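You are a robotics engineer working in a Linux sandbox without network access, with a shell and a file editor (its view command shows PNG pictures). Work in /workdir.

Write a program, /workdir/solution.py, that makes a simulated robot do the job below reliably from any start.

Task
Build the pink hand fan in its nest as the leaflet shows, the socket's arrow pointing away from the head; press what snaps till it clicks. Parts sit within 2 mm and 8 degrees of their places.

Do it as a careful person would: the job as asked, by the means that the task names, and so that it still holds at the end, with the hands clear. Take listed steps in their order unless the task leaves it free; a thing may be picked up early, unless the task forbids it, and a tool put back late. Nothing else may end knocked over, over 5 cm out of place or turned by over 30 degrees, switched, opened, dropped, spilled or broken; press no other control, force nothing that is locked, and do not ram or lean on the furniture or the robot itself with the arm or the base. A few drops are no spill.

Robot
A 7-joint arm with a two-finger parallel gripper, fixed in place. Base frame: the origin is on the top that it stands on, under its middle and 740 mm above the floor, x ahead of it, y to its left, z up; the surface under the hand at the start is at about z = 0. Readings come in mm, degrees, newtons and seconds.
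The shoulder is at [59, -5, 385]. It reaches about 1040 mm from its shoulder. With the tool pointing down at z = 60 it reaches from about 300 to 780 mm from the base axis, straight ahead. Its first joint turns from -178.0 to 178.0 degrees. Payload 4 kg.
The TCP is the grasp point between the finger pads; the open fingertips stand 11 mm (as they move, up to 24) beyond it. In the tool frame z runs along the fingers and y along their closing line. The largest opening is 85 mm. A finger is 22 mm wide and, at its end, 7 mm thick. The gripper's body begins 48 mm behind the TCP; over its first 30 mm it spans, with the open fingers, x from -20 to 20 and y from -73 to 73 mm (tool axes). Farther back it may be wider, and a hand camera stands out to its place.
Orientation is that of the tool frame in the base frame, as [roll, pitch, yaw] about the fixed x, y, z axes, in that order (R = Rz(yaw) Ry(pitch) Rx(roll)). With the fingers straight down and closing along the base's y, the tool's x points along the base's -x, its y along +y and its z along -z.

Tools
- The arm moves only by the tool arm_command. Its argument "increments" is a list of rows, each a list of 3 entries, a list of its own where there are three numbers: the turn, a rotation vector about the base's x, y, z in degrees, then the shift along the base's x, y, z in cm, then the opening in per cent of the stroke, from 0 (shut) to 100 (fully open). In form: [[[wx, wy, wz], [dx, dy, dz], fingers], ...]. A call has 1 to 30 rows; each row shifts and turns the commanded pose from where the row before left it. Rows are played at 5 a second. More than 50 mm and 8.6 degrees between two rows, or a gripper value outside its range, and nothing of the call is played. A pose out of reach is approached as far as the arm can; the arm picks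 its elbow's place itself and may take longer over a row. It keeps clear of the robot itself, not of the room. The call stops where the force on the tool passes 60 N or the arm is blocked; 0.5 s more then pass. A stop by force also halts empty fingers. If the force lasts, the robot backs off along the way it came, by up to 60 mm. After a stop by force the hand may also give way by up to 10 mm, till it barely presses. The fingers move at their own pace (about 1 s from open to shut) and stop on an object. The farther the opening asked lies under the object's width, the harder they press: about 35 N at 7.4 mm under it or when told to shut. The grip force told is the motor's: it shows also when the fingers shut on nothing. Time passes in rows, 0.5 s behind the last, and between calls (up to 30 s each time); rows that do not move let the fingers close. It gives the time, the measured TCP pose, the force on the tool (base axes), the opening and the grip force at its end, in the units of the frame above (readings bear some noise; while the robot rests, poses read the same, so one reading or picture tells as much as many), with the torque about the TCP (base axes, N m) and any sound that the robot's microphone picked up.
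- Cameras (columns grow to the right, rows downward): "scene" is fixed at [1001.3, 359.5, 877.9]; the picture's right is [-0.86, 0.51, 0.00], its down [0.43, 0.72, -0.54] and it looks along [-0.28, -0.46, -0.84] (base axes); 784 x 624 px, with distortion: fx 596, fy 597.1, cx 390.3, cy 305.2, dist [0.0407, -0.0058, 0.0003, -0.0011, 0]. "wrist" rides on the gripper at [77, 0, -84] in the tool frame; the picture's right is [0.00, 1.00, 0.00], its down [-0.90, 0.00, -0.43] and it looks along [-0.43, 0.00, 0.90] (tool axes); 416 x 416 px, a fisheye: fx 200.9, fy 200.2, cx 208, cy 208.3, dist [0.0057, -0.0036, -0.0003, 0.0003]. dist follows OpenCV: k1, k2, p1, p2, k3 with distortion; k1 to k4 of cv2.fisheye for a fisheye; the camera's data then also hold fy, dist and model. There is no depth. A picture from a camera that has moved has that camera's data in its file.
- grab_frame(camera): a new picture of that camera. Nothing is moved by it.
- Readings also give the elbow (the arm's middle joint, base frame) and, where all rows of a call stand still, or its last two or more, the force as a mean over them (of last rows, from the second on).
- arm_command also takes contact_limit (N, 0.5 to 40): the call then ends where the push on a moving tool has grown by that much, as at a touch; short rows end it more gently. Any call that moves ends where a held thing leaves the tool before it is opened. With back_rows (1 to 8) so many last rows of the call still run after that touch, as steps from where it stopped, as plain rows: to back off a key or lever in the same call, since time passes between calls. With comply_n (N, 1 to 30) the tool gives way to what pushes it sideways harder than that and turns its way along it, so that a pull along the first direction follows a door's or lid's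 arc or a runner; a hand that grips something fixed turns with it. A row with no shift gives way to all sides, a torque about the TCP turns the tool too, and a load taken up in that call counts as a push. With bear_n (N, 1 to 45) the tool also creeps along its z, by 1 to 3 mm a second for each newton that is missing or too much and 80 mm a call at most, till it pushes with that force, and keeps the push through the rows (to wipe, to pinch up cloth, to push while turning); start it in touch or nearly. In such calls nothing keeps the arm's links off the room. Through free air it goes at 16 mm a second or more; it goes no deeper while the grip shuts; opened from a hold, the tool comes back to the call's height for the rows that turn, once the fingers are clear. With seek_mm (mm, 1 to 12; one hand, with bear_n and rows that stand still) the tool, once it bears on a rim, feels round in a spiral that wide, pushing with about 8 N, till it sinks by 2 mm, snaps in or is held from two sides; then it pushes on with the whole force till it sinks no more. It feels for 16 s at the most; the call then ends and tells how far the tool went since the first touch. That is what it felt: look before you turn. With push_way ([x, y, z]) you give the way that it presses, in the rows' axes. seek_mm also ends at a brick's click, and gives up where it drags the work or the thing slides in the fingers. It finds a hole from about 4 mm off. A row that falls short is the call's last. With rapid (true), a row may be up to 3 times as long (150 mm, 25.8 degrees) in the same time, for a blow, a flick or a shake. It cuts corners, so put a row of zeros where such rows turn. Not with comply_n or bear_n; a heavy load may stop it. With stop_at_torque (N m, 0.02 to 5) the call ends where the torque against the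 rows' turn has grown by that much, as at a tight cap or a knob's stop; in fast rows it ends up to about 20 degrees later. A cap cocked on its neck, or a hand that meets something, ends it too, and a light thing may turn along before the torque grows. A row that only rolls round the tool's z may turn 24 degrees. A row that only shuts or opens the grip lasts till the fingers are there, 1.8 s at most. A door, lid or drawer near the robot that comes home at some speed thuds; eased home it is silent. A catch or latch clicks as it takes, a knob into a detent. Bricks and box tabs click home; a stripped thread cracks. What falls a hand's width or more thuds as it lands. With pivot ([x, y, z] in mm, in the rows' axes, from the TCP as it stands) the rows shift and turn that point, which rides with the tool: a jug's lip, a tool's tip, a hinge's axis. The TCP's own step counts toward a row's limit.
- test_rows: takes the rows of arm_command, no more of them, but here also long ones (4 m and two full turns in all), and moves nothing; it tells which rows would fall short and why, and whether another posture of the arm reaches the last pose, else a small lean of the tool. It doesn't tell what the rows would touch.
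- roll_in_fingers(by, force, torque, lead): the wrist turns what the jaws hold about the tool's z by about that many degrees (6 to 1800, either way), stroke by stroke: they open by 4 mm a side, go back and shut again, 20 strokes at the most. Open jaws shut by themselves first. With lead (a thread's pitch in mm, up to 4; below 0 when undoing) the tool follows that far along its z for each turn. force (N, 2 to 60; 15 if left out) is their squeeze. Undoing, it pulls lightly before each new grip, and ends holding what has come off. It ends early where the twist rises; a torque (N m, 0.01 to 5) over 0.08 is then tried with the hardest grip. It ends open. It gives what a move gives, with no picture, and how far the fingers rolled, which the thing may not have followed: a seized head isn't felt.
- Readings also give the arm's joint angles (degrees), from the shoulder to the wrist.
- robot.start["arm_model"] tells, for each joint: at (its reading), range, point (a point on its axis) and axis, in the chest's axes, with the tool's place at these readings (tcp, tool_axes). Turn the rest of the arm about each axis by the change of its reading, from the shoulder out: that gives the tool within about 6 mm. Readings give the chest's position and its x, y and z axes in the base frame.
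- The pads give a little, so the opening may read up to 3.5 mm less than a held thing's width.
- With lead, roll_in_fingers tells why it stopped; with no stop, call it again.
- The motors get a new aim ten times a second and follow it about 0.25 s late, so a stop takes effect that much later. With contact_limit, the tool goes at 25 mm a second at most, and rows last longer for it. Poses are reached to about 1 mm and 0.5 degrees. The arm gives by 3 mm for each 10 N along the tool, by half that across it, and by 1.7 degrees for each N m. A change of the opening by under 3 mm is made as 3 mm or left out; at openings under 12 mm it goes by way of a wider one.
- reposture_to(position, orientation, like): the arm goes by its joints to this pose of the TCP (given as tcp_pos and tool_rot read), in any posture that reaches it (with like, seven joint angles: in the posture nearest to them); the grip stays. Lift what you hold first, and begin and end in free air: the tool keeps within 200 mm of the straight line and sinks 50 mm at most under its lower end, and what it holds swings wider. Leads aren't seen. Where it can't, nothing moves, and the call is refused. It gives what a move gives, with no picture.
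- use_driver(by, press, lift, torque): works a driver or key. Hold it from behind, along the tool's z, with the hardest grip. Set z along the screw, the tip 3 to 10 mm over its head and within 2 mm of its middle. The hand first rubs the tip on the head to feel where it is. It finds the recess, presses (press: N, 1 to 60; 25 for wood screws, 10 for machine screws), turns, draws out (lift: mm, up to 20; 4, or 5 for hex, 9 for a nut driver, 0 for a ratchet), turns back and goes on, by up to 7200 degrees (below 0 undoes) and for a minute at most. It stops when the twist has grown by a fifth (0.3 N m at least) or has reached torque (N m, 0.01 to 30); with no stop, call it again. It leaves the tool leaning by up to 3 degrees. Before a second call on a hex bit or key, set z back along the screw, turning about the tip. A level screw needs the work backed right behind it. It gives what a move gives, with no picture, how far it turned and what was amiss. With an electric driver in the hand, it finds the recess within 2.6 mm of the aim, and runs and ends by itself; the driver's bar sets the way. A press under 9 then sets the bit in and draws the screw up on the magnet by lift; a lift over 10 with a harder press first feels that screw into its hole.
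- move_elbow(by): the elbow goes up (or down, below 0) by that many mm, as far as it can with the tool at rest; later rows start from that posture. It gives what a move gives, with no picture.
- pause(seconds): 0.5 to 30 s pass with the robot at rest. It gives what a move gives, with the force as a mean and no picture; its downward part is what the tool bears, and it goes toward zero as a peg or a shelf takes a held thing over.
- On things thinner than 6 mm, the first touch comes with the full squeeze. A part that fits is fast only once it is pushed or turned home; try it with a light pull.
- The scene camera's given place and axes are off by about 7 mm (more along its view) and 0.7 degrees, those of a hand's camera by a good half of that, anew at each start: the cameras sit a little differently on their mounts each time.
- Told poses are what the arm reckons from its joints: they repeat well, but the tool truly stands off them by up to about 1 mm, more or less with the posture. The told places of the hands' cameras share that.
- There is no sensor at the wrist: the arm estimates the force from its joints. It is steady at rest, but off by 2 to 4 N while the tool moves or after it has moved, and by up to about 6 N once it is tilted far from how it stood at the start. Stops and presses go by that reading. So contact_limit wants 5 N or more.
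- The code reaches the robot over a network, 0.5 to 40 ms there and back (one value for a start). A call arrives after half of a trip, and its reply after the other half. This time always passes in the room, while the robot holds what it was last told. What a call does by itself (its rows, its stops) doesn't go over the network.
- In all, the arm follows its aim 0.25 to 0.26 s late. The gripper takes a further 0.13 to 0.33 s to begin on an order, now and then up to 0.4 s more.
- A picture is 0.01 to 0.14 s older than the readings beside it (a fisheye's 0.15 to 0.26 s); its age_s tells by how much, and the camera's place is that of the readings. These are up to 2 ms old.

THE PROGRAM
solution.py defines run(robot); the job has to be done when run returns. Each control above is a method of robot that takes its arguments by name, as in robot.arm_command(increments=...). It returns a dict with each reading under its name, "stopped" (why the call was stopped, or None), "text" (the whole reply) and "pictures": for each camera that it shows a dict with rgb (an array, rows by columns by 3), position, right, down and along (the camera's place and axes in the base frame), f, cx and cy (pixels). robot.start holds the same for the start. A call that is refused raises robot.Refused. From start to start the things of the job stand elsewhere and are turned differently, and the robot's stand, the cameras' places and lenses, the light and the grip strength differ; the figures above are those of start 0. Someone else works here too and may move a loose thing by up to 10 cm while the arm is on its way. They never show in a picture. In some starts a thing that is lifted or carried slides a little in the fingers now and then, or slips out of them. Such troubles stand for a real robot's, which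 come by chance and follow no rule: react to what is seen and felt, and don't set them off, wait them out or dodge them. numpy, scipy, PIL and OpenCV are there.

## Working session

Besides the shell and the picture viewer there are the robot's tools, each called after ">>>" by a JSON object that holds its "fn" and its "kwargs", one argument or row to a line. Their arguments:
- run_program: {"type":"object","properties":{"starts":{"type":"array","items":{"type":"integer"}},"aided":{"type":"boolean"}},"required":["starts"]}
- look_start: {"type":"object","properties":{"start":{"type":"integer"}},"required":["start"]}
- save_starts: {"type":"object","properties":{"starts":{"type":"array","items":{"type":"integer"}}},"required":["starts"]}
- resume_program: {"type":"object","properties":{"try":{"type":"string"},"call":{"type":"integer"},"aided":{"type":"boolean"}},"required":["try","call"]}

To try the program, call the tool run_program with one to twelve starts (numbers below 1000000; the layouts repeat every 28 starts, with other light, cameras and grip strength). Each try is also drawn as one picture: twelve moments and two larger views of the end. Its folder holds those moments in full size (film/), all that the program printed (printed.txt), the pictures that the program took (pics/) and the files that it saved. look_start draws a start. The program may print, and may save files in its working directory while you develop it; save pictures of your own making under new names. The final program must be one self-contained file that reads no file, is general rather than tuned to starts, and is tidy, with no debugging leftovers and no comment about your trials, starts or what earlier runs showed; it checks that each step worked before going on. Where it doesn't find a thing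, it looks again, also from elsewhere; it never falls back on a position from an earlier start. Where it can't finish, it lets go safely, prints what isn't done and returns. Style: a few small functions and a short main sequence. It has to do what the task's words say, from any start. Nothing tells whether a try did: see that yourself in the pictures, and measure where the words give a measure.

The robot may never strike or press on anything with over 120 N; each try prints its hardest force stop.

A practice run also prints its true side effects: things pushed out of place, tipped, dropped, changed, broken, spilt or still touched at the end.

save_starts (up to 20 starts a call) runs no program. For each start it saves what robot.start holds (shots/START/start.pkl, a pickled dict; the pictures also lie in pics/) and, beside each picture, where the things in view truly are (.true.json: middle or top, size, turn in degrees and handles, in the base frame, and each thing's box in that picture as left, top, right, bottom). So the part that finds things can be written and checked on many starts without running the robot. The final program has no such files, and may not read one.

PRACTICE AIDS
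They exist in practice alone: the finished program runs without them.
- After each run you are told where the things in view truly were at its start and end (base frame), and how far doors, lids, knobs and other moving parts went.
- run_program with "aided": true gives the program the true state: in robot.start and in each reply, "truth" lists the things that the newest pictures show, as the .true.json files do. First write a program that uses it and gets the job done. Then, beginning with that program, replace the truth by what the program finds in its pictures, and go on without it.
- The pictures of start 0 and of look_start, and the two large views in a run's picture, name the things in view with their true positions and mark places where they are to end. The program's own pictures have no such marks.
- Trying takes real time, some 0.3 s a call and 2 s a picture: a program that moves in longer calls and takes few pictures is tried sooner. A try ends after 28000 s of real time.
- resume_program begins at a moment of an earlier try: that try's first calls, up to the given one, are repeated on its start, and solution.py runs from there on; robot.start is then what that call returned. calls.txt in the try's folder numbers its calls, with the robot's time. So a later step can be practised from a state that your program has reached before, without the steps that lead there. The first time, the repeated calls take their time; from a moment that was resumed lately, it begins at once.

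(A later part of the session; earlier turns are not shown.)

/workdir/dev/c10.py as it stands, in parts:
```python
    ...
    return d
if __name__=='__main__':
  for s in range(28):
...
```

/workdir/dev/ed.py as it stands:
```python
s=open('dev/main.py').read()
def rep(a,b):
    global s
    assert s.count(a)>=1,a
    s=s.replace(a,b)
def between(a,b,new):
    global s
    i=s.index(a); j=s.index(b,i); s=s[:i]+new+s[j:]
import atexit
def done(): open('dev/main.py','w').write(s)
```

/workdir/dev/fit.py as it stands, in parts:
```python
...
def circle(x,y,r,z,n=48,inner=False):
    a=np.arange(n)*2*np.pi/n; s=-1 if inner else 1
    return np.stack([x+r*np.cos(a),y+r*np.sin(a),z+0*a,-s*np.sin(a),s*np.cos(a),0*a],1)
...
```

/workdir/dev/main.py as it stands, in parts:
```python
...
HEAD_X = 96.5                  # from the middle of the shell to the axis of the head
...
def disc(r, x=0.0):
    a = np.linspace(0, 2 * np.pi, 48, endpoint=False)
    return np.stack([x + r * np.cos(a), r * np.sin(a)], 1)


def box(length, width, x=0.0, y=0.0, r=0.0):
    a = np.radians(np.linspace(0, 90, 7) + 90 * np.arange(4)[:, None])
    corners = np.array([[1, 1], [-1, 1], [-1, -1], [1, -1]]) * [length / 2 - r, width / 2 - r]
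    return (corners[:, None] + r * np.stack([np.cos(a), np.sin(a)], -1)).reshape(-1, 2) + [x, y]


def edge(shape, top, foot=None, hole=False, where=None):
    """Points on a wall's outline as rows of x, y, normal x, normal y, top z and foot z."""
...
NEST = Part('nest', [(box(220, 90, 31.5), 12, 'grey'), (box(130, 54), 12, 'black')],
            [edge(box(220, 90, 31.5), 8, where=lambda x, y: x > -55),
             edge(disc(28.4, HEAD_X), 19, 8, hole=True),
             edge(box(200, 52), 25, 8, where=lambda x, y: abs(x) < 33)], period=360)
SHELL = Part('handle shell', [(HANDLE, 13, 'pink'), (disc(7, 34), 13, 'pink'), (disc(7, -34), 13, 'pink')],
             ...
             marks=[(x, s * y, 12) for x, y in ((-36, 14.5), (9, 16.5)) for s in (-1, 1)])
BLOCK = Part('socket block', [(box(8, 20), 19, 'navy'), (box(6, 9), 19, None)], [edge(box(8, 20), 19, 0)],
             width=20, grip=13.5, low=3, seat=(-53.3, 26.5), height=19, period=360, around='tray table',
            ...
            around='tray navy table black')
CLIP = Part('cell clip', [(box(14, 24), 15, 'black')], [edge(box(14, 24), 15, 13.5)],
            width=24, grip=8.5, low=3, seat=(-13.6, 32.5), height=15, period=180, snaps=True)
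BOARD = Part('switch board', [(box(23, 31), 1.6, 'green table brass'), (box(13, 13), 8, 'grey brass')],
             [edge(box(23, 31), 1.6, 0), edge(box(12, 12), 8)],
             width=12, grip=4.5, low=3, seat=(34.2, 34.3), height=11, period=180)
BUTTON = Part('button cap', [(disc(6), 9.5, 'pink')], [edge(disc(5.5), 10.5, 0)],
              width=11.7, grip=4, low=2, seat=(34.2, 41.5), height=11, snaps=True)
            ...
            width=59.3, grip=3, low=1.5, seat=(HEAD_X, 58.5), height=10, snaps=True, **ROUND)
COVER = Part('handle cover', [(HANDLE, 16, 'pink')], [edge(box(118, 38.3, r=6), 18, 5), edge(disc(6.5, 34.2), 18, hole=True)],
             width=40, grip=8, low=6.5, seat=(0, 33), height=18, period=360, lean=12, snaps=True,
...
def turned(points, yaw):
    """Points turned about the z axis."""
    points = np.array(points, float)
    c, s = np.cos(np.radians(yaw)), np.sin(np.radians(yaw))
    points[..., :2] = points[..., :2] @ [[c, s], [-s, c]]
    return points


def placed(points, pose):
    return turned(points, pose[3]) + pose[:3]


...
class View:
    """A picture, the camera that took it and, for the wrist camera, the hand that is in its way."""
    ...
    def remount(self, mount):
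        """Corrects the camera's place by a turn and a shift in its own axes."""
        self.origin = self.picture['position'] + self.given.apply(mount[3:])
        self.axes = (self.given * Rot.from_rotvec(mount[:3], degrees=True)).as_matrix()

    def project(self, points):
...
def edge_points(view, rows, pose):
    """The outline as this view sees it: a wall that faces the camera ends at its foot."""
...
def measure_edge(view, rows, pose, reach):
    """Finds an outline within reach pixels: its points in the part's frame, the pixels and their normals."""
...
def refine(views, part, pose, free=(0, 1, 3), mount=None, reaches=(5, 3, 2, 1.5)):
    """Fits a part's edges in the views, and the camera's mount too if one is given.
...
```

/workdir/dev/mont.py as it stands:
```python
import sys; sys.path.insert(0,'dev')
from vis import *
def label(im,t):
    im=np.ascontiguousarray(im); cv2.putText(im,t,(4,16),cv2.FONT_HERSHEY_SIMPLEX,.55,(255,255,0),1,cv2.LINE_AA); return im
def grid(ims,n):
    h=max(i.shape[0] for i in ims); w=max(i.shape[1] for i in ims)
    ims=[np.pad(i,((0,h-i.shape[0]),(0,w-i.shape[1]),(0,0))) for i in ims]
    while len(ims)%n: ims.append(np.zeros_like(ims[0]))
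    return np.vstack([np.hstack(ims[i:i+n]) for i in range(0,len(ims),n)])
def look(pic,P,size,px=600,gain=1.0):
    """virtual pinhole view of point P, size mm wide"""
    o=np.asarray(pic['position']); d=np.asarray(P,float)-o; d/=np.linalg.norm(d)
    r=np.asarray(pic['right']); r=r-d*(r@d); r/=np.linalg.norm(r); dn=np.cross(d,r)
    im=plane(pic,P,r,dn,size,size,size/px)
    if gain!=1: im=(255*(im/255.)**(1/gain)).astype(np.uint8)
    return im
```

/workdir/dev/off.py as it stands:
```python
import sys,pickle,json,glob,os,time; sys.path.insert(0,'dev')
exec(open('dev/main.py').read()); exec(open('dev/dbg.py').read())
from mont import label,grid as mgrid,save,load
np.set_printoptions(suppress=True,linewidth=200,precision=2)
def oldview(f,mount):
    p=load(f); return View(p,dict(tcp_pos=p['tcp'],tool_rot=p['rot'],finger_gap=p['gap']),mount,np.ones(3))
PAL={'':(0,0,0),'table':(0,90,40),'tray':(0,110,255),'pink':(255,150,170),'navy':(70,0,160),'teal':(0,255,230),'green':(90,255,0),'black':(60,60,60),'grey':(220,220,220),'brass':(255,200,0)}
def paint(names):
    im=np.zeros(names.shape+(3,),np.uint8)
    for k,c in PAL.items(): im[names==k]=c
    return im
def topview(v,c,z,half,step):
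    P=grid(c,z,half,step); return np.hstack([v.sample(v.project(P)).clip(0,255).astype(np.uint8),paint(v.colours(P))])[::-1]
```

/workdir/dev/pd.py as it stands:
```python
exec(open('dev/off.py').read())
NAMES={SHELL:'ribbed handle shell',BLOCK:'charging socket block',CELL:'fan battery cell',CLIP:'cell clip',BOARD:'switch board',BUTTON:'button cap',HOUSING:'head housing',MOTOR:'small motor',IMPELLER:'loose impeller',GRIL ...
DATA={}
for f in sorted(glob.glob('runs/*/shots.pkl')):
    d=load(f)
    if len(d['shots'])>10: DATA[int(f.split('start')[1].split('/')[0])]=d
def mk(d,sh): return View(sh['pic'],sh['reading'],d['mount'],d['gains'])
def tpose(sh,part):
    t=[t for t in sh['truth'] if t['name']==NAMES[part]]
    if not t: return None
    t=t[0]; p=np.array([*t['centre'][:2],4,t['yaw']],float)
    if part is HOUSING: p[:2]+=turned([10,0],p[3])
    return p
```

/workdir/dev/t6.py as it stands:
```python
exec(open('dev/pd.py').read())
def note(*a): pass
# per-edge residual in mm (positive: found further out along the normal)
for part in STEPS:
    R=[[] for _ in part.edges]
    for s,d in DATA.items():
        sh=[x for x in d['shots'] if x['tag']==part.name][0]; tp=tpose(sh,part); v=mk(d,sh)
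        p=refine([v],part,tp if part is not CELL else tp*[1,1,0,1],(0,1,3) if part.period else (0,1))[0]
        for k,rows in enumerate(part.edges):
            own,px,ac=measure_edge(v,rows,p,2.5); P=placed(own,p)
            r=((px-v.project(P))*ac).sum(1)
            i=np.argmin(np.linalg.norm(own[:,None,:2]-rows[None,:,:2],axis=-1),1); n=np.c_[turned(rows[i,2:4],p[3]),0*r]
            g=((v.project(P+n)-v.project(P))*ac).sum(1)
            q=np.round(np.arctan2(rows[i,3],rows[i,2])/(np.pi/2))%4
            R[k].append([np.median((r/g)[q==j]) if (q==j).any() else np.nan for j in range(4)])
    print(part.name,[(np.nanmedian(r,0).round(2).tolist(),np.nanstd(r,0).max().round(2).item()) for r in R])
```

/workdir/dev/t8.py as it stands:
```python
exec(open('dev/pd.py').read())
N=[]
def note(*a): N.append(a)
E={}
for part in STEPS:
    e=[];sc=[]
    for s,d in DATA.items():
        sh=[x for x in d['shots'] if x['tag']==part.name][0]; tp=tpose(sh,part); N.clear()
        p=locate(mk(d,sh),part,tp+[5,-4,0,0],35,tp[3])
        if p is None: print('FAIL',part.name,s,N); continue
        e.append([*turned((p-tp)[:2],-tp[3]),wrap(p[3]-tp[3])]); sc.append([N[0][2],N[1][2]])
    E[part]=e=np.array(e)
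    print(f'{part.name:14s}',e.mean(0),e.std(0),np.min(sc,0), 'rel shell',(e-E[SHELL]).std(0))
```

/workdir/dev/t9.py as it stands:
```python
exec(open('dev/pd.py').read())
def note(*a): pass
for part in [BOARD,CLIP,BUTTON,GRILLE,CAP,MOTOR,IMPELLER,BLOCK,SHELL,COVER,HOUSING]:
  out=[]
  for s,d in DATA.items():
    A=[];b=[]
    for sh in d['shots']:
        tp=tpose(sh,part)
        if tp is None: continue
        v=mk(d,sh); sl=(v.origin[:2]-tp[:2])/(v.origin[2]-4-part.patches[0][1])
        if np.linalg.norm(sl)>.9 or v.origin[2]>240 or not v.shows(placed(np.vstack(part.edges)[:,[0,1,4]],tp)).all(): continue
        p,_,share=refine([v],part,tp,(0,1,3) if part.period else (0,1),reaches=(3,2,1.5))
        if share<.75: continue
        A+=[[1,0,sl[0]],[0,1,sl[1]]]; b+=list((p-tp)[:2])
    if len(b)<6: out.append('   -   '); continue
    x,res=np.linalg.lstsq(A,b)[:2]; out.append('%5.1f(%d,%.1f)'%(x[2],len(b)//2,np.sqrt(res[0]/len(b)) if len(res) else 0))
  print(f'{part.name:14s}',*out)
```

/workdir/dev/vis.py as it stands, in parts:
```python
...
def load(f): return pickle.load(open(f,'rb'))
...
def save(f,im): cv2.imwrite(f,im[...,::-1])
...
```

```bash
cd /workdir; cat > dev/t10.py <<'E'
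exec(open('dev/pd.py').read())
def note(*a): pass
def resid(v,rows,p):
    own,px,ac=measure_edge(v,rows,p,2.); P=placed(own,p)
    if len(own)<3: return [np.nan]*4
    r=((px-v.project(P))*ac).sum(1)
    i=np.argmin(np.linalg.norm(own[:,None,:2]-rows[None,:,:2],axis=-1),1); n=np.c_[turned(rows[i,2:4],p[3]),0*r]
    g=((v.project(P+n)-v.project(P))*ac).sum(1)
    q=np.round(np.arctan2(rows[i,3],rows[i,2])/(np.pi/2))%4
    return [np.median((r/g)[q==j]) if (q==j).sum()>2 else np.nan for j in range(4)]
if __name__=='__main__':
  R=np.array([[[resid(mk(d,sh),rows,d['nest']) for rows in NEST.edges] for sh in d['shots'][:5]] for d in DATA.values()])
  print(np.nanmedian(R,0).reshape(5,-1)); print(np.nanstd(R,0).reshape(5,-1))
  from mont import look
  d=DATA[13]; ims=[]
  for sh in d['shots'][:5]:
    v=mk(d,sh); im=cv2.resize(v.rgb.clip(0,255).astype(np.uint8),None,fx=2,fy=2,interpolation=cv2.INTER_CUBIC)
    for rows in NEST.edges:
        for q in v.project(edge_points(v,rows,d['nest'])[0])[::2]: cv2.circle(im,tuple(np.int32((q*2+.5)*8)),6,(255,0,0),-1,cv2.LINE_AA,3)
    ims.append(im[:640])
  save('v/a.png',mgrid(ims[:4],2))
E
python3 -W ignore dev/t10.py
```

```text
[[ 0.12  0.14   nan  0.    0.05 -0.07 -0.21 -0.17   nan  0.91   nan  0.55]
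 [ 0.18  0.1    nan -0.01  0.3   0.03 -0.14 -0.07   nan  0.71   nan  0.46]
 [-0.16 -0.08   nan  0.01 -0.04  0.01  0.01 -0.07   nan  0.72   nan  0.6 ]
 [-0.16 -0.08   nan -0.01 -0.08 -0.09 -0.02  0.05   nan  0.5    nan  0.72]
 [-0.26  0.07   nan -0.   -0.14 -0.02  0.2  -0.06   nan  0.66   nan  0.44]]
[[0.12 0.1   nan 0.1  0.08 0.11 0.14 0.08  nan 0.23  nan 0.09]
 [0.08 0.05  nan 0.08 0.07 0.06 0.06 0.07  nan 0.16  nan 0.09]
 [0.12 0.07  nan 0.07 0.1  0.1  0.09 0.07  nan 0.11  nan 0.07]
 [0.13 0.21  nan 0.22 0.15 0.18 0.12 0.17  nan 0.18  nan 0.27]
 [0.12 0.12  nan 0.11 0.13 0.1  0.13 0.09  nan 0.21  nan 0.1 ]]
```

View /workdir/v/a.png

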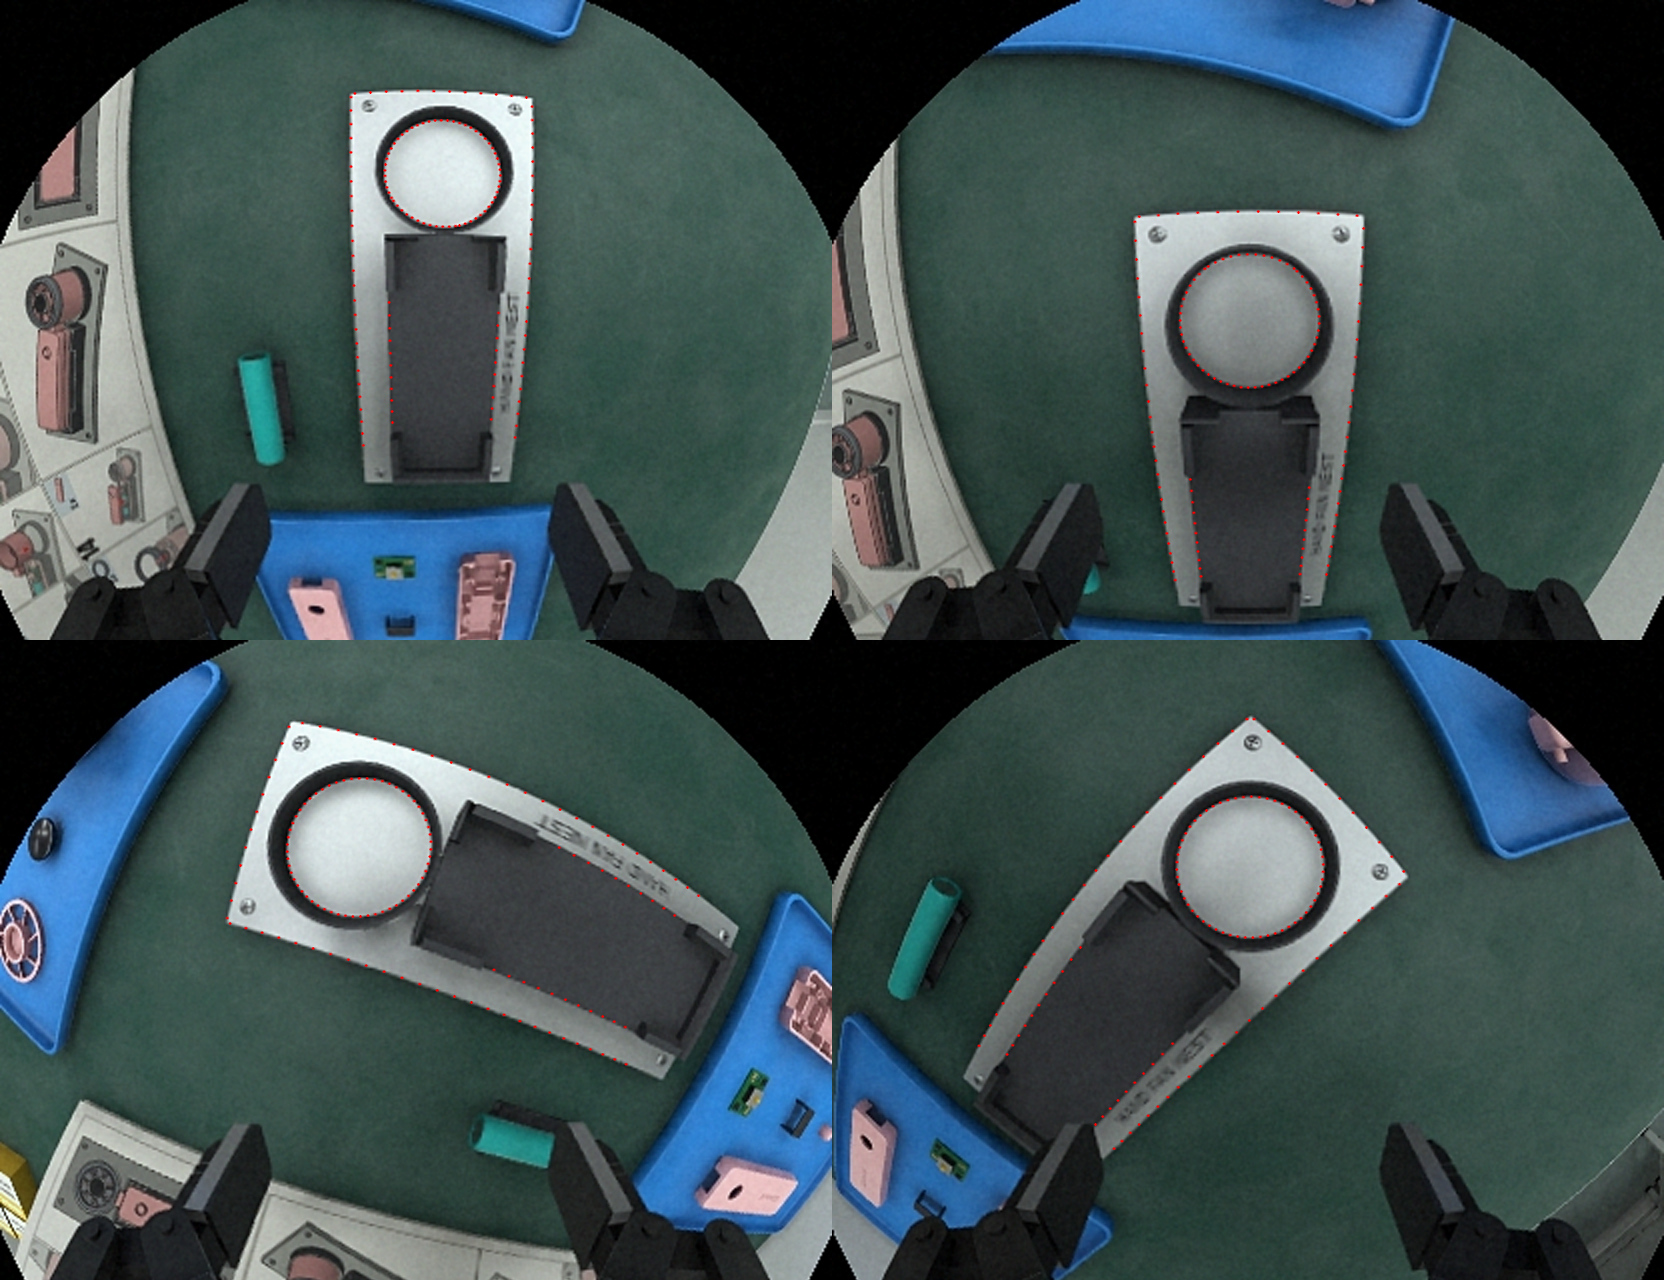

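```bash
cd /workdir; cat > dev/t11.py <<'E'
exec(open('dev/pd.py').read())
def note(*a): pass
obs={}
for s,d in DATA.items():
    o=[]
    for sh in d['shots']:
        v=mk(d,sh)
        if np.linalg.norm(v.origin[:2]-placed([50,0,0],d['nest'])[:2])>170: continue
        for k,rows in enumerate(NEST.edges):
            own,px,ac=measure_edge(v,rows,d['nest'],2.)
            if len(own)<8: continue
            i=np.argmin(np.linalg.norm(own[:,None,:2]-rows[None,:,:2],axis=-1),1)
            o.append((v,k,own,rows[i,2:4],px,ac))
    obs[s]=o
def res(x):
    D=x[:6]; out=[]
    for j,(s,o) in enumerate(obs.items()):
        y=x[6+10*j:16+10*j]; d=DATA[s]; pose=d['nest']+[y[0],y[1],0,y[2]]
        for v,k,own,n,px,ac in o:
            v.remount(d['mount']+y[3:9]); P=own.copy()
            if k==0: P[:,:2]+=n*[D[0],D[1]]
            if k==1: P[:,:2]+=n*D[2]; P[:,2]+=D[4]*(own[:,2]>10)
            if k==2: P[:,:2]+=n*D[3]; P[:,2]+=D[5]*(own[:,2]>10)
            out.append(((v.project(placed(P,pose))-px)*ac).sum(1)-y[9])
    return np.concatenate(out+[.1*D])
f=least_squares(res,np.zeros(6+10*len(obs)),loss='cauchy',f_scale=.3,max_nfev=15)
print(f.x[:6]); print(f.x[6:].reshape(-1,10)); print(np.median(abs(f.fun)))
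E
time python3 -W ignore dev/t11.py
```

```text
[ 0.16  0.28 -0.21  0.86  0.54 -0.45]
[[ 0.46  0.27  0.18 -0.22  0.06 -0.19  0.24 -0.3  -1.29 -0.04]
 [ 0.23  0.11  0.07 -0.14 -0.04 -0.1   0.42 -0.05 -1.23 -0.04]
 [-0.15 -0.07 -0.05 -0.11 -0.1  -0.02  0.3   0.02 -1.01 -0.01]
 [-0.12  0.15 -0.1  -0.1   0.    0.1  -0.09  0.19 -1.16  0.01]
 [ 0.04  0.08 -0.02 -0.17 -0.03 -0.02  0.19 -0.07 -1.04 -0.03]
 [ 0.01  0.06 -0.03 -0.    0.12  0.09 -0.35  0.34 -0.89 -0.04]
 [-0.17  0.12 -0.13 -0.2  -0.16 -0.01  0.46 -0.09 -1.2  -0.  ]
 [-0.19 -0.03 -0.16 -0.09 -0.06  0.15  0.09  0.25 -1.18  0.03]]
0.14555842775665173
real	0m23.106s
user	0m25.446s
sys	0m0.512s
```

```bash
cd /workdir; python3 - <<'E'
exec(open('dev/ed.py').read())
rep("edge(box(220, 90, 31.5), 8,","edge(box(220.3, 90.6, 31.5), 8,")
rep("edge(disc(28.4, HEAD_X), 19, 8,","edge(disc(28.6, HEAD_X), 19.5, 8,")
rep("edge(box(200, 52), 25, 8","edge(box(200, 53.6), 25, 8")
rep("edge(box(14, 24), 15, 13.5)","edge(box(14, 24), 14.5, 12)")
rep("edge(box(23, 31), 1.6, 0), edge(box(12, 12), 8)","edge(box(23, 31), 1.2, -0.5), edge(box(12, 12), 6.8)")
rep("edge(box(118, 38.3, r=6), 18, 5)","edge(box(116, 38, 0.5, r=6), 18, where=lambda x, y: x < 50)")
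done()
E
cat >> dev/pd.py <<'E'
for d in DATA.values():
    vs=[View(sh['pic'],sh['reading'],d['mount'],d['gains']) for sh in d['shots'][:5]]
    d['nest'],d['mount'],d['share']=refine(vs,NEST,d['nest'],mount=d['mount'],reaches=(2,1.5))
E
python3 dev/t9.py; python3 dev/t8.py;python3 -W ignore dev/t6.py | tail -1; python3 -c "
exec(open('dev/pd.py').read())
for d in DATA.values(): print(d['nest'],d['mount'],d['share'])"
```

```text
switch board     0.2(7,0.4)   0.3(7,0.2)   0.2(7,0.2)  -0.0(7,0.3)  -0.2(7,0.2)  -0.2(8,0.2)  -0.0(8,0.3)   0.4(8,0.2)
cell clip        0.8(4,0.3)   0.6(3,0.1)   0.2(4,0.2)   1.6(4,0.2)   0.4(4,0.1)   0.7(4,0.3)   1.5(4,0.2)   2.2(4,0.3)
button cap       0.4(3,0.1)    -       -     -0.9(3,0.2)   0.1(3,0.1)  -0.2(3,0.3)   2.4(3,0.5)   0.6(3,0.1)
front grille    -0.1(5,0.2)   0.1(7,0.3)  -0.1(6,0.2)  -0.2(5,0.1)   0.1(6,0.2)   0.2(6,0.2)   0.4(5,0.2)  -0.4(6,0.2)
display cap     -0.2(7,0.3)  -0.4(7,0.2)  -0.5(7,0.2)  -0.2(7,0.2)  -0.5(6,0.3)  -0.3(7,0.1)  -0.3(6,0.2)   0.4(7,0.1)
motor           -0.8(3,0.1)   1.0(4,0.2)  -0.1(4,0.1)   0.7(4,0.2)  -0.5(3,0.3)   0.9(4,0.2)  -0.5(4,0.1)   0.9(4,0.1)
impeller        -0.1(5,0.2)   0.7(6,0.2)   0.1(6,0.2)   0.6(6,0.3)  -0.3(4,0.2)   0.7(7,0.2)   0.0(6,0.2)   1.1(7,0.2)
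socket block    -0.9(3,0.4)    -       -       -     -1.6(3,0.1)    -      0.4(3,0.1)  -1.2(3,0.1)
handle shell      -     -0.1(3,0.0)  -0.5(4,0.2)  -0.1(3,0.1)  -0.6(3,0.1)   0.1(4,0.3)  -0.5(4,0.2)  -0.2(4,0.2)
handle cover     2.5(3,0.3)   2.1(3,0.2)   2.0(3,0.2)   2.6(3,0.2)   1.6(3,0.2)   2.0(3,0.2)   2.4(3,0.1)   2.5(3,0.0)
head housing    -0.0(3,0.2)  -0.0(3,0.1)  -0.1(5,0.1)  -0.2(3,0.1)  -0.2(4,0.3)   0.3(3,0.1)  -0.3(4,0.1)   0.7(3,0.1)
handle shell   [ 0.02 -0.09  0.14] [0.68 0.79 0.34] [0.86 0.99] rel shell [0. 0. 0.]
socket block   [-0.55  0.26  0.15] [0.84 0.96 0.3 ] [0.88 0.53] rel shell [0.62 0.32 0.55]
battery cell   [ 0.32  0.09 -0.08] [1.02 0.58 0.34] [0.89 0.95] rel shell [0.47 0.41 0.33]
cell clip      [0.19 0.2  0.4 ] [0.9  0.77 0.19] [0.82 0.81] rel shell [0.59 0.22 0.28]
switch board   [0.19 0.23 0.  ] [0.82 0.7  0.47] [0.69 0.93] rel shell [0.6  0.33 0.34]
button cap     [ 0.69 -0.07  0.  ] [0.81 0.6  0.  ] [0.87 0.83] rel shell [0.49 0.4  0.34]
head housing   [-0.62 -0.12  0.44] [0.69 0.64 0.46] [0.82 0.94] rel shell [0.49 0.56 0.4 ]
motor          [-0.23 -0.1   0.  ] [0.75 0.65 0.  ] [0.9 1. ] rel shell [0.34 0.45 0.34]
impeller       [-0.25 -0.32  0.  ] [0.87 0.63 0.  ] [0.66 1.  ] rel shell [0.4  0.59 0.34]
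front grille   [-0.04 -0.06  0.  ] [0.73 0.65 0.  ] [0.75 1.  ] rel shell [0.32 0.5  0.34]
display cap    [-0.03 -0.13  0.  ] [0.64 0.71 0.  ] [0.64 0.9 ] rel shell [0.13 0.18 0.34]
front ring     [-0.11 -0.32  0.  ] [0.73 0.51 0.  ] [0.85 0.97] rel shell [0.26 0.78 0.34]
handle cover   [ 0.7  -0.05  0.13] [0.72 0.76 0.29] [0.85 0.98] rel shell [0.31 0.29 0.09]
handle cover [([nan, 0.11, -0.05, 0.14], nan), ([-0.11, 0.02, 0.08, -0.11], 0.16)]
[ 664.34 -113.18    0.     89.84] [-0.12 -0.05  0.1  -2.2   2.42  6.05] 0.9824067558057706
[ 716.44 -114.26    0.     89.93] [-0.01 -0.14 -0.21  1.58 -1.51 -2.71] 0.9733520336605891
[ 512.96 -235.25    0.    180.01] [ 0.13  0.06  0.04  1.67 -1.67 -3.91] 0.9874037788663401
[714.69 -63.02   0.    90.12] [ 0.12  0.27 -0.   -3.58  2.3  -1.67] 0.9803784162578837
[665.54 -12.7    0.    90.08] [-0.16 -0.02  0.1   2.8   1.65  6.23] 0.981677237491191
[664.38 -14.68   0.    89.91] [-0.06  0.24  0.52  1.76 -1.15 -0.12] 0.9823446327683616
[614.82 -62.98   0.    90.15] [ 0.17  0.59 -0.23 -6.05  1.7  -2.35] 0.9831932773109243
[479.58 390.09   0.   135.06] [-0.28  0.33 -0.33  2.17  0.05 -3.25] 0.9867132867132867
```

```bash
cd /workdir; python3 - <<'E'
exec(open('dev/ed.py').read())
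rep("edge(box(116, 38, 0.5, r=6), 18, where=lambda x, y: x < 50), edge(disc(6.5, 34.2), 18, hole=True)","edge(box(116, 38.7, 1, r=6), 16, where=lambda x, y: x < 50), edge(disc(6.5, 34.2), 16, hole=True)")
rep("edge(disc(5.5), 10.5, 0)","edge(disc(5.5), 9.5, -0.5)")
rep("edge(box(8, 20), 19, 0)","edge(box(8, 20), 19, 1.5)")
done()
E
python3 dev/t8.py | grep -E "cover|button|block"; cat dev/main.py dev/dbg.py > solution.py
```

```text
socket block   [0.17 0.18 0.04] [0.75 1.07 0.51] [0.88 0.71] rel shell [0.19 0.42 0.47]
button cap     [ 0.28 -0.07  0.  ] [0.79 0.58 0.  ] [0.87 0.87] rel shell [0.46 0.37 0.34]
handle cover   [-0.18 -0.06  0.13] [0.74 0.74 0.29] [0.85 0.83] rel shell [0.51 0.27 0.09]
```

>>> {"fn": "run_program", "kwargs": {
  "starts": [0],
  "aided": true
}}

```text
start 0: the program ran to its end; ended at 345 s after 202 calls; force stops 0; side effects: none; picture: runs/018_start0/film.png
truly, at the start (base frame, mm): ribbed handle shell middle [688.0, -318.0, 11.0], turned 93.0 degrees; charging socket block middle [693.0, -428.0, 14.0], turned 93.0 degrees; fan battery cell middle [514.0, -111.0, 9.0], turned 78.0 degrees; switch board middle [618.0, -277.0, 10.0], turned 93.0 degrees; head housing middle [778.0, 170.0, 31.0], turned 94.0 degrees; small motor middle [787.0, 266.0, 19.0], turned 94.0 degrees; front grille middle [649.0, 149.0, 8.0], turned 94.0 degrees; cell clip middle [621.0, -347.0, 11.0], turned 93.0 degrees; button cap middle [624.0, -416.0, 10.0], turned 93.0 degrees; loose impeller middle [723.0, 248.0, 12.0], turned 94.0 degrees; display cap middle [714.0, 156.0, 8.0], turned 94.0 degrees; front ring middle [640.0, 239.0, 9.0], turned 94.0 degrees; handle cover middle [556.0, -349.0, 13.0], turned 93.0 degrees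; hand fan leaflet middle [341.0, -136.0, 133.0], turned 89.0 degrees; handle parts tray middle [624.0, -346.0, 7.0], turned 93.0 degrees
truly, at the end (base frame, mm): ribbed handle shell middle [664.0, -113.0, 32.0], turned 90.0 degrees; head housing middle [665.0, -27.0, 35.0], turned 90.0 degrees; front grille middle [664.0, -17.0, 62.0], turned 90.0 degrees; button cap middle [664.0, -78.0, 47.0], turned 90.0 degrees; loose impeller middle [665.0, -17.0, 49.0], turned 90.0 degrees; display cap middle [664.0, -17.0, 65.0], turned 89.0 degrees; front ring middle [665.0, -17.0, 63.0], turned 88.0 degrees; handle cover middle [664.0, -113.0, 42.0], turned 90.0 degrees; handle parts tray middle [624.0, -346.0, 7.0], turned 93.0 degrees; hand fan leaflet middle [341.0, -136.0, 133.0], turned 89.0 degrees; head parts tray middle [714.0, 199.0, 7.0], turned 94.0 degrees
The fan is built.
```

```bash
cd /workdir; cat runs/018*/log.txt
```

```text
   1 nest [705.9 198.2 618.3 -340.2] 0.74 [665.1 -104.0 0.00 90.00]
  13 calibrated [664.2 -113.2 0.00 89.76] [-0.19 -0.05 0.19 -2.34 2.16 6.04] 0.99
  19 candidate handle shell 0.95 [687.6 -317.9 0.00 90.00]
  19 candidate handle shell 0.73 [553.9 -336.6 0.00 90.00]
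  19 candidate handle shell 0.44 [781.9 165.1 0.00 108.0]
  19 candidate handle shell 0.35 [685.2 -286.1 0.00 90.00]
  21 match handle shell 0.90 [686.6 -318.9 0.00 90.00]
  21 fit handle shell 1.00 [686.8 -318.3 4.00 92.37]
  24 grasp handle shell [-0.13 0.12 -0.03] 39.90 [-1.20 -0.20 0.40]
  26 carried handle shell None 39.90
  27 held handle shell <view> 2.96
  28 touch handle shell [0.66 0.26 0.21] False
  31 check handle shell [0.70 0.32 0.00 -0.02] 1.00
  31 candidate socket block 0.96 [690.1 -426.6 0.00 90.00]
  31 candidate socket block 0.56 [624.4 105.1 0.00 80.00]
  31 candidate socket block 0.52 [761.9 145.1 0.00 80.00]
  31 candidate socket block 0.44 [631.4 -464.1 0.00 90.00]
  31 candidate socket block 0.44 [641.9 255.1 0.00 100.0]
  31 candidate socket block 0.38 [673.9 -246.1 0.00 100.0]
  31 candidate socket block 0.38 [627.6 -345.4 0.00 0.00]
  31 candidate socket block 0.38 [721.4 -294.1 0.00 0.00]
  31 candidate socket block 0.37 [552.6 -466.6 0.00 90.00]
  31 candidate socket block 0.33 [578.9 -282.3 0.00 10.00]
  33 match socket block 0.92 [692.1 -427.6 0.00 90.00]
  33 fit socket block 0.82 [691.9 -427.5 4.00 93.46]
  33 free place [565.9 -243.5 4.00] 42.39
  36 grasp socket block [-0.18 -0.35 -0.85] 20.10 [0.30 -0.90 2.10]
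  38 carried socket block None 20.10
  42 match socket block 0.93 [564.9 -242.5 0.00 100.0]
  42 fit socket block 0.88 [564.8 -243.4 4.00 93.48]
  45 grasp socket block [0.28 -0.40 0.31] 20.10 [-0.80 1.30 1.20]
  47 carried socket block None 20.10
  48 held socket block <view> 13.81
  49 touch socket block [0.82 0.05 0.20] False
  52 check socket block [-2.86 0.42 0.00 -0.10] 0.85
  52 candidate battery cell 0.97 [513.9 -111.1 0.00 80.00]
  54 match battery cell 0.93 [512.9 -112.1 0.00 80.00]
  54 fit battery cell 0.95 [513.1 -111.4 0.00 77.68]
  57 grasp battery cell [0.36 0.00 -0.22] 18.20 [-0.30 0.70 1.10]
  59 carried battery cell None 18.20
  60 held battery cell <view> 6.78
  61 touch battery cell [0.24 0.05 -0.01] False
  64 check battery cell [0.01 0.20 0.00 -0.10] 0.98
  64 candidate cell clip 0.83 [620.1 -345.4 0.00 100.0]
  64 candidate cell clip 0.74 [565.2 -154.8 0.00 90.00]
  64 candidate cell clip 0.68 [713.1 157.6 0.00 80.00]
  64 candidate cell clip 0.39 [772.7 -281.1 0.00 20.00]
  64 candidate cell clip 0.38 [814.4 31.37 0.00 20.00]
  64 candidate cell clip 0.36 [601.9 31.37 0.00 150.0]
  66 match cell clip 0.90 [620.1 -345.4 0.00 90.00]
  66 fit cell clip 0.88 [620.2 -345.8 4.00 93.54]
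  69 grasp cell clip [0.15 -0.01 0.57] 24.10 [-0.70 0.80 0.40]
  71 carried cell clip None 24.10
  72 held cell clip <view> 9.07
  73 touch cell clip [1.44 -0.35 1.70] False
  74 HEARD : snap
  74 push cell clip [0.74 0.05 0.50] True
  77 check cell clip [-0.94 -0.21 0.00 -0.29] 0.73
  77 candidate switch board 0.71 [616.4 -276.1 0.00 90.00]
  77 candidate switch board 0.47 [433.9 -340.4 0.00 170.0]
  77 candidate switch board 0.46 [704.4 27.62 0.00 30.00]
  77 candidate switch board 0.37 [626.9 28.87 0.00 150.0]
  79 match switch board 0.69 [616.4 -276.1 0.00 90.00]
  79 fit switch board 1.00 [616.8 -276.3 4.00 91.97]
  82 grasp switch board [-0.32 -0.41 -0.20] 11.90 [1.50 -0.60 -0.70]
  84 carried switch board None 11.90
  85 held switch board <view> 4.30
  86 touch switch board [0.42 -0.05 -0.20] False
  89 check switch board [-0.32 -0.08 0.00 -0.36] 0.84
  89 candidate button cap 0.89 [622.6 -414.1 0.00 0.00]
  89 candidate button cap 0.53 [673.9 -372.9 0.00 0.00]
  89 candidate button cap 0.52 [673.9 -262.9 0.00 0.00]
  89 candidate button cap 0.48 [783.1 130.1 0.00 0.00]
  89 candidate button cap 0.44 [537.6 -294.1 0.00 0.00]
  89 candidate button cap 0.41 [761.9 196.4 0.00 0.00]
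  89 candidate button cap 0.35 [641.9 147.6 0.00 0.00]
  89 candidate button cap 0.35 [753.1 178.9 0.00 0.00]
  89 candidate button cap 0.35 [542.6 -405.4 0.00 0.00]
  89 candidate button cap 0.31 [568.9 -286.1 0.00 0.00]
  91 match button cap 0.91 [622.6 -414.1 0.00 0.00]
  91 fit button cap 0.90 [623.1 -415.8 4.00 91.97]
  94 grasp button cap [0.27 -0.17 -0.60] 11.60 [0.90 -0.10 -0.20]
  96 carried button cap None 11.60
  97 held button cap <view> 3.40
  98 touch button cap [-0.08 -0.25 1.50] False
  99 HEARD : snap
  99 push button cap [1.12 0.15 0.20] True
 102 check button cap [0.05 0.22 0.00 0.00] 0.80
 102 candidate head housing 0.83 [778.1 180.1 0.00 0.00]
 102 candidate head housing 0.49 [672.7 -263.6 0.00 0.00]
 102 candidate head housing 0.49 [681.4 -301.6 0.00 0.00]
 102 candidate head housing 0.49 [556.4 -324.1 0.00 0.00]
 102 candidate head housing 0.45 [562.6 -366.6 0.00 0.00]
 104 match head housing 0.90 [777.1 180.1 0.00 0.00]
 104 fit head housing 0.98 [777.1 179.7 4.00 94.50]
 107 grasp head housing [-0.37 0.07 -0.40] 55.40 [-0.70 1.00 -1.60]
 109 carried head housing None 55.40
 110 held head housing <view> 40.69
 111 touch head housing [0.15 0.14 0.11] False
 114 check head housing [0.53 0.88 0.00 0.00] 0.60
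 114 candidate motor 0.99 [786.9 265.1 0.00 0.00]
 114 candidate motor 0.72 [617.6 -279.1 0.00 0.00]
 114 candidate motor 0.63 [703.1 37.62 0.00 0.00]
 114 candidate motor 0.59 [446.4 -339.1 0.00 0.00]
 114 candidate motor 0.57 [631.9 37.62 0.00 0.00]
 114 candidate motor 0.48 [701.4 11.42 0.00 0.00]
 114 candidate motor 0.45 [675.1 -482.9 0.00 0.00]
 114 candidate motor 0.44 [446.4 -272.9 0.00 0.00]
 114 candidate motor 0.44 [540.1 -482.9 0.00 0.00]
 114 candidate motor 0.43 [663.1 226.4 0.00 0.00]
 114 candidate motor 0.43 [623.1 241.4 0.00 0.00]
 114 candidate motor 0.32 [644.4 265.1 0.00 0.00]
 114 candidate motor 0.31 [627.7 -166.1 0.00 0.00]
 116 match motor 0.91 [785.9 266.1 0.00 0.00]
 116 fit motor 1.00 [786.2 265.7 4.00 94.50]
 116 free place [694.2 199.7 4.00] 36.76
 119 grasp motor [-0.78 -0.08 -0.20] 15.80 [-1.90 0.70 0.10]
 121 carried motor None 15.80
 125 match motor 0.92 [695.2 200.7 0.00 0.00]
 125 fit motor 1.00 [695.5 201.0 4.00 94.50]
 128 grasp motor [-0.16 -0.28 0.25] 15.80 [0.30 -0.30 1.50]
 130 carried motor None 15.80
 131 held motor <view> 18.25
 132 touch motor [0.24 0.12 0.70] False
 135 check motor [-0.05 -0.37 0.00 0.00] 1.00
 135 candidate impeller 0.77 [723.1 247.6 0.00 0.00]
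 135 candidate impeller 0.34 [693.1 25.12 0.00 0.00]
 135 candidate impeller 0.33 [636.9 25.12 0.00 0.00]
 137 match impeller 0.72 [723.1 248.6 0.00 0.00]
 137 fit impeller 1.00 [722.7 248.4 4.00 94.50]
 140 grasp impeller [0.12 0.22 0.11] 13.50 [0.60 -1.40 -0.20]
 142 carried impeller None 13.50
 143 held impeller <view> 12.61
 144 touch impeller [1.24 -0.08 1.40] False
 145 HEARD : snap
 145 push impeller [3.64 -0.18 -0.90] True
 148 check impeller [-0.53 -0.89 0.00 0.00] 1.00
 148 candidate front grille 0.74 [649.4 150.1 0.00 0.00]
 150 match front grille 0.77 [649.4 149.1 0.00 0.00]
 150 fit front grille 1.00 [648.9 149.3 4.00 94.50]
 153 grasp front grille [-0.55 -0.15 -1.13] 23.80 [0.00 -1.50 4.20]
 155 carried front grille None 23.80
 156 held front grille <view> 3.77
 157 touch front grille [0.54 -0.08 -0.09] False
 160 check front grille [-0.38 0.67 0.00 0.00] 0.72
 160 candidate display cap 0.73 [713.1 156.4 0.00 0.00]
 160 candidate display cap 0.65 [620.1 -346.6 0.00 0.00]
 160 candidate display cap 0.57 [561.4 -156.1 0.00 0.00]
 160 candidate display cap 0.31 [773.9 -286.1 0.00 0.00]
 162 match display cap 0.73 [714.1 155.4 0.00 0.00]
 162 fit display cap 1.00 [713.8 155.6 4.00 94.50]
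 165 grasp display cap [-0.29 -0.28 0.67] 23.10 [0.70 0.90 -0.60]
 167 carried display cap None 23.10
 168 held display cap <view> 5.36
 169 touch display cap [0.84 0.02 0.71] False
 170 HEARD : snap
 170 push display cap [2.24 -0.18 -0.79] True
 173 check display cap [-0.42 0.57 0.00 0.00] 0.86
 173 candidate front ring 0.88 [640.6 240.1 0.00 0.00]
 175 match front ring 0.85 [639.6 239.1 0.00 0.00]
 175 fit front ring 1.00 [639.9 238.9 4.00 94.50]
 178 grasp front ring [0.17 1.02 2.64] 58.40 [-1.80 1.50 7.30]
 180 carried front ring None 58.40
 181 held front ring <view> 5.43
 182 touch front ring [0.74 0.12 1.00] False
 183 HEARD : snap
 183 push front ring [0.44 -0.28 -0.30] True
 186 check front ring [-0.61 -0.55 0.00 0.00] 0.64
 186 candidate handle cover 0.94 [686.4 -317.9 0.00 90.00]
 186 candidate handle cover 0.93 [556.4 -347.9 0.00 90.00]
 186 candidate handle cover 0.66 [685.2 -286.1 0.00 90.00]
 186 candidate handle cover 0.53 [556.4 -390.4 0.00 90.00]
 186 candidate handle cover 0.49 [789.4 157.6 0.00 120.0]
 186 candidate handle cover 0.40 [676.4 -272.9 0.00 102.0]
 186 candidate handle cover 0.38 [764.4 190.1 0.00 174.0]
 186 candidate handle cover 0.32 [687.6 -390.4 0.00 90.00]
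 186 candidate handle cover 0.31 [764.4 147.6 0.00 78.00]
 188 match handle cover 0.00 [711.4 -320.9 0.00 84.00]
 190 match handle cover 0.90 [555.4 -348.9 0.00 90.00]
 190 fit handle cover 0.88 [555.4 -349.5 4.00 92.40]
 193 grasp handle cover [-0.37 0.09 -0.23] 39.90 [1.20 -1.00 0.60]
 195 carried handle cover None 39.90
 196 held handle cover <view> 7.76
 197 touch handle cover [0.67 -0.25 1.71] False
 198 HEARD : snap
 198 push handle cover [0.77 -0.15 0.41] True
 201 check handle cover [-0.57 0.08 0.00 -0.17] 0.79
cpu 29
```

View /workdir/runs/018_start0/film.png

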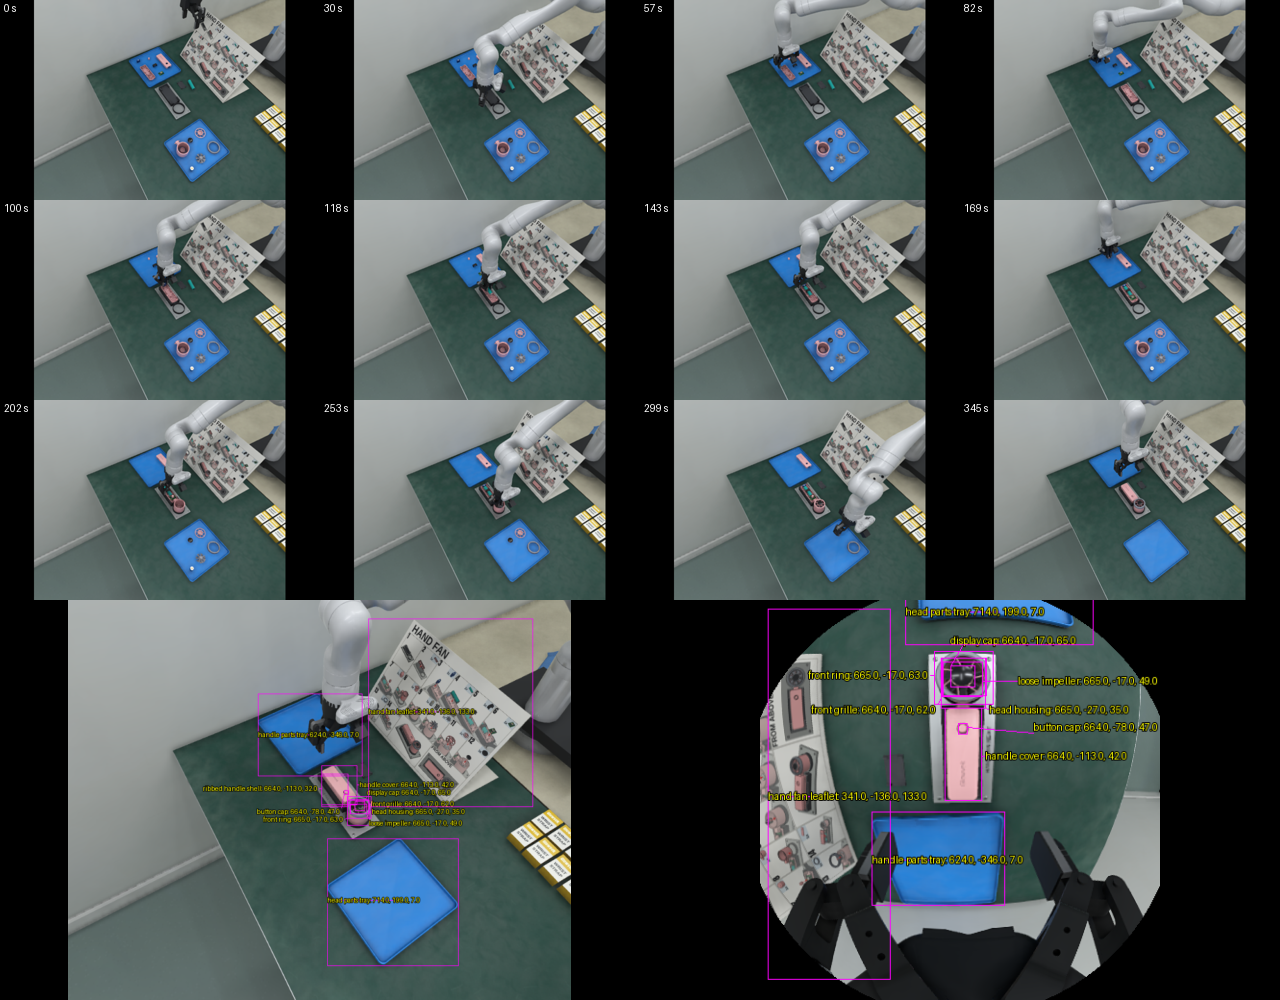

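```bash
cd /workdir; cat > dev/held.py <<'E'
exec(open('dev/off.py').read())
from PIL import Image
def pics(run):
    """(call no, notes after it, picture, reading, truth) for each wrist picture"""
    L=load(f'{run}/log.pkl'); out=[]; last=None; mount=np.zeros(6)
    files=sorted(glob.glob(f'{run}/pics/*_wrist.png')); files=[f for f in files if not f.endswith('000_wrist.png')]; k=0
    for l in L:
        if l[0]=='note':
            if l[2][0]=='calibrated': mount=l[2][2]
            if out and out[-1]['n']==l[1]: out[-1]['notes'].append(l[2])
        elif l[0]=='grab_frame':
            if l[2]['camera']!='wrist': continue
            f=files[k]; k+=1; j=json.load(open(f[:-4]+'.json'))
            out.append(dict(n=l[1],notes=[],file=f,cam=j,reading=last,truth=l[3].get('truth')))
        else: last=l[3]
    for o in out: o['mount']=mount
    return out
def view(o,gains=None):
    p=dict(o['cam']); p['rgb']=np.array(Image.open(o['file']).convert('RGB')); p['position']=np.array(p['position'])
    return View(p,o['reading'],o['mount'],gains)
def tagged(P,tag): return [o for o in P if any(n[0]==tag for n in o['notes'])]
if __name__=='__main__':
    P=pics(sys.argv[1]); print(P[0]['cam'].keys(),len(P))
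    ims=[]
    for o in tagged(P,'held'):
        im=np.array(Image.open(o['file']).convert('RGB'))[150:370,108:308]
        ims.append(label(cv2.resize(im,None,fx=1.7,fy=1.7,interpolation=cv2.INTER_CUBIC),o['notes'][0][1]))
    save('v/a.png',mgrid(ims,5))
E
python3 dev/held.py runs/018_start0
```

```text
dict_keys(['position', 'right', 'down', 'along', 'f', 'cx', 'cy', 'fy', 'dist', 'model', 'age_s']) 50
```

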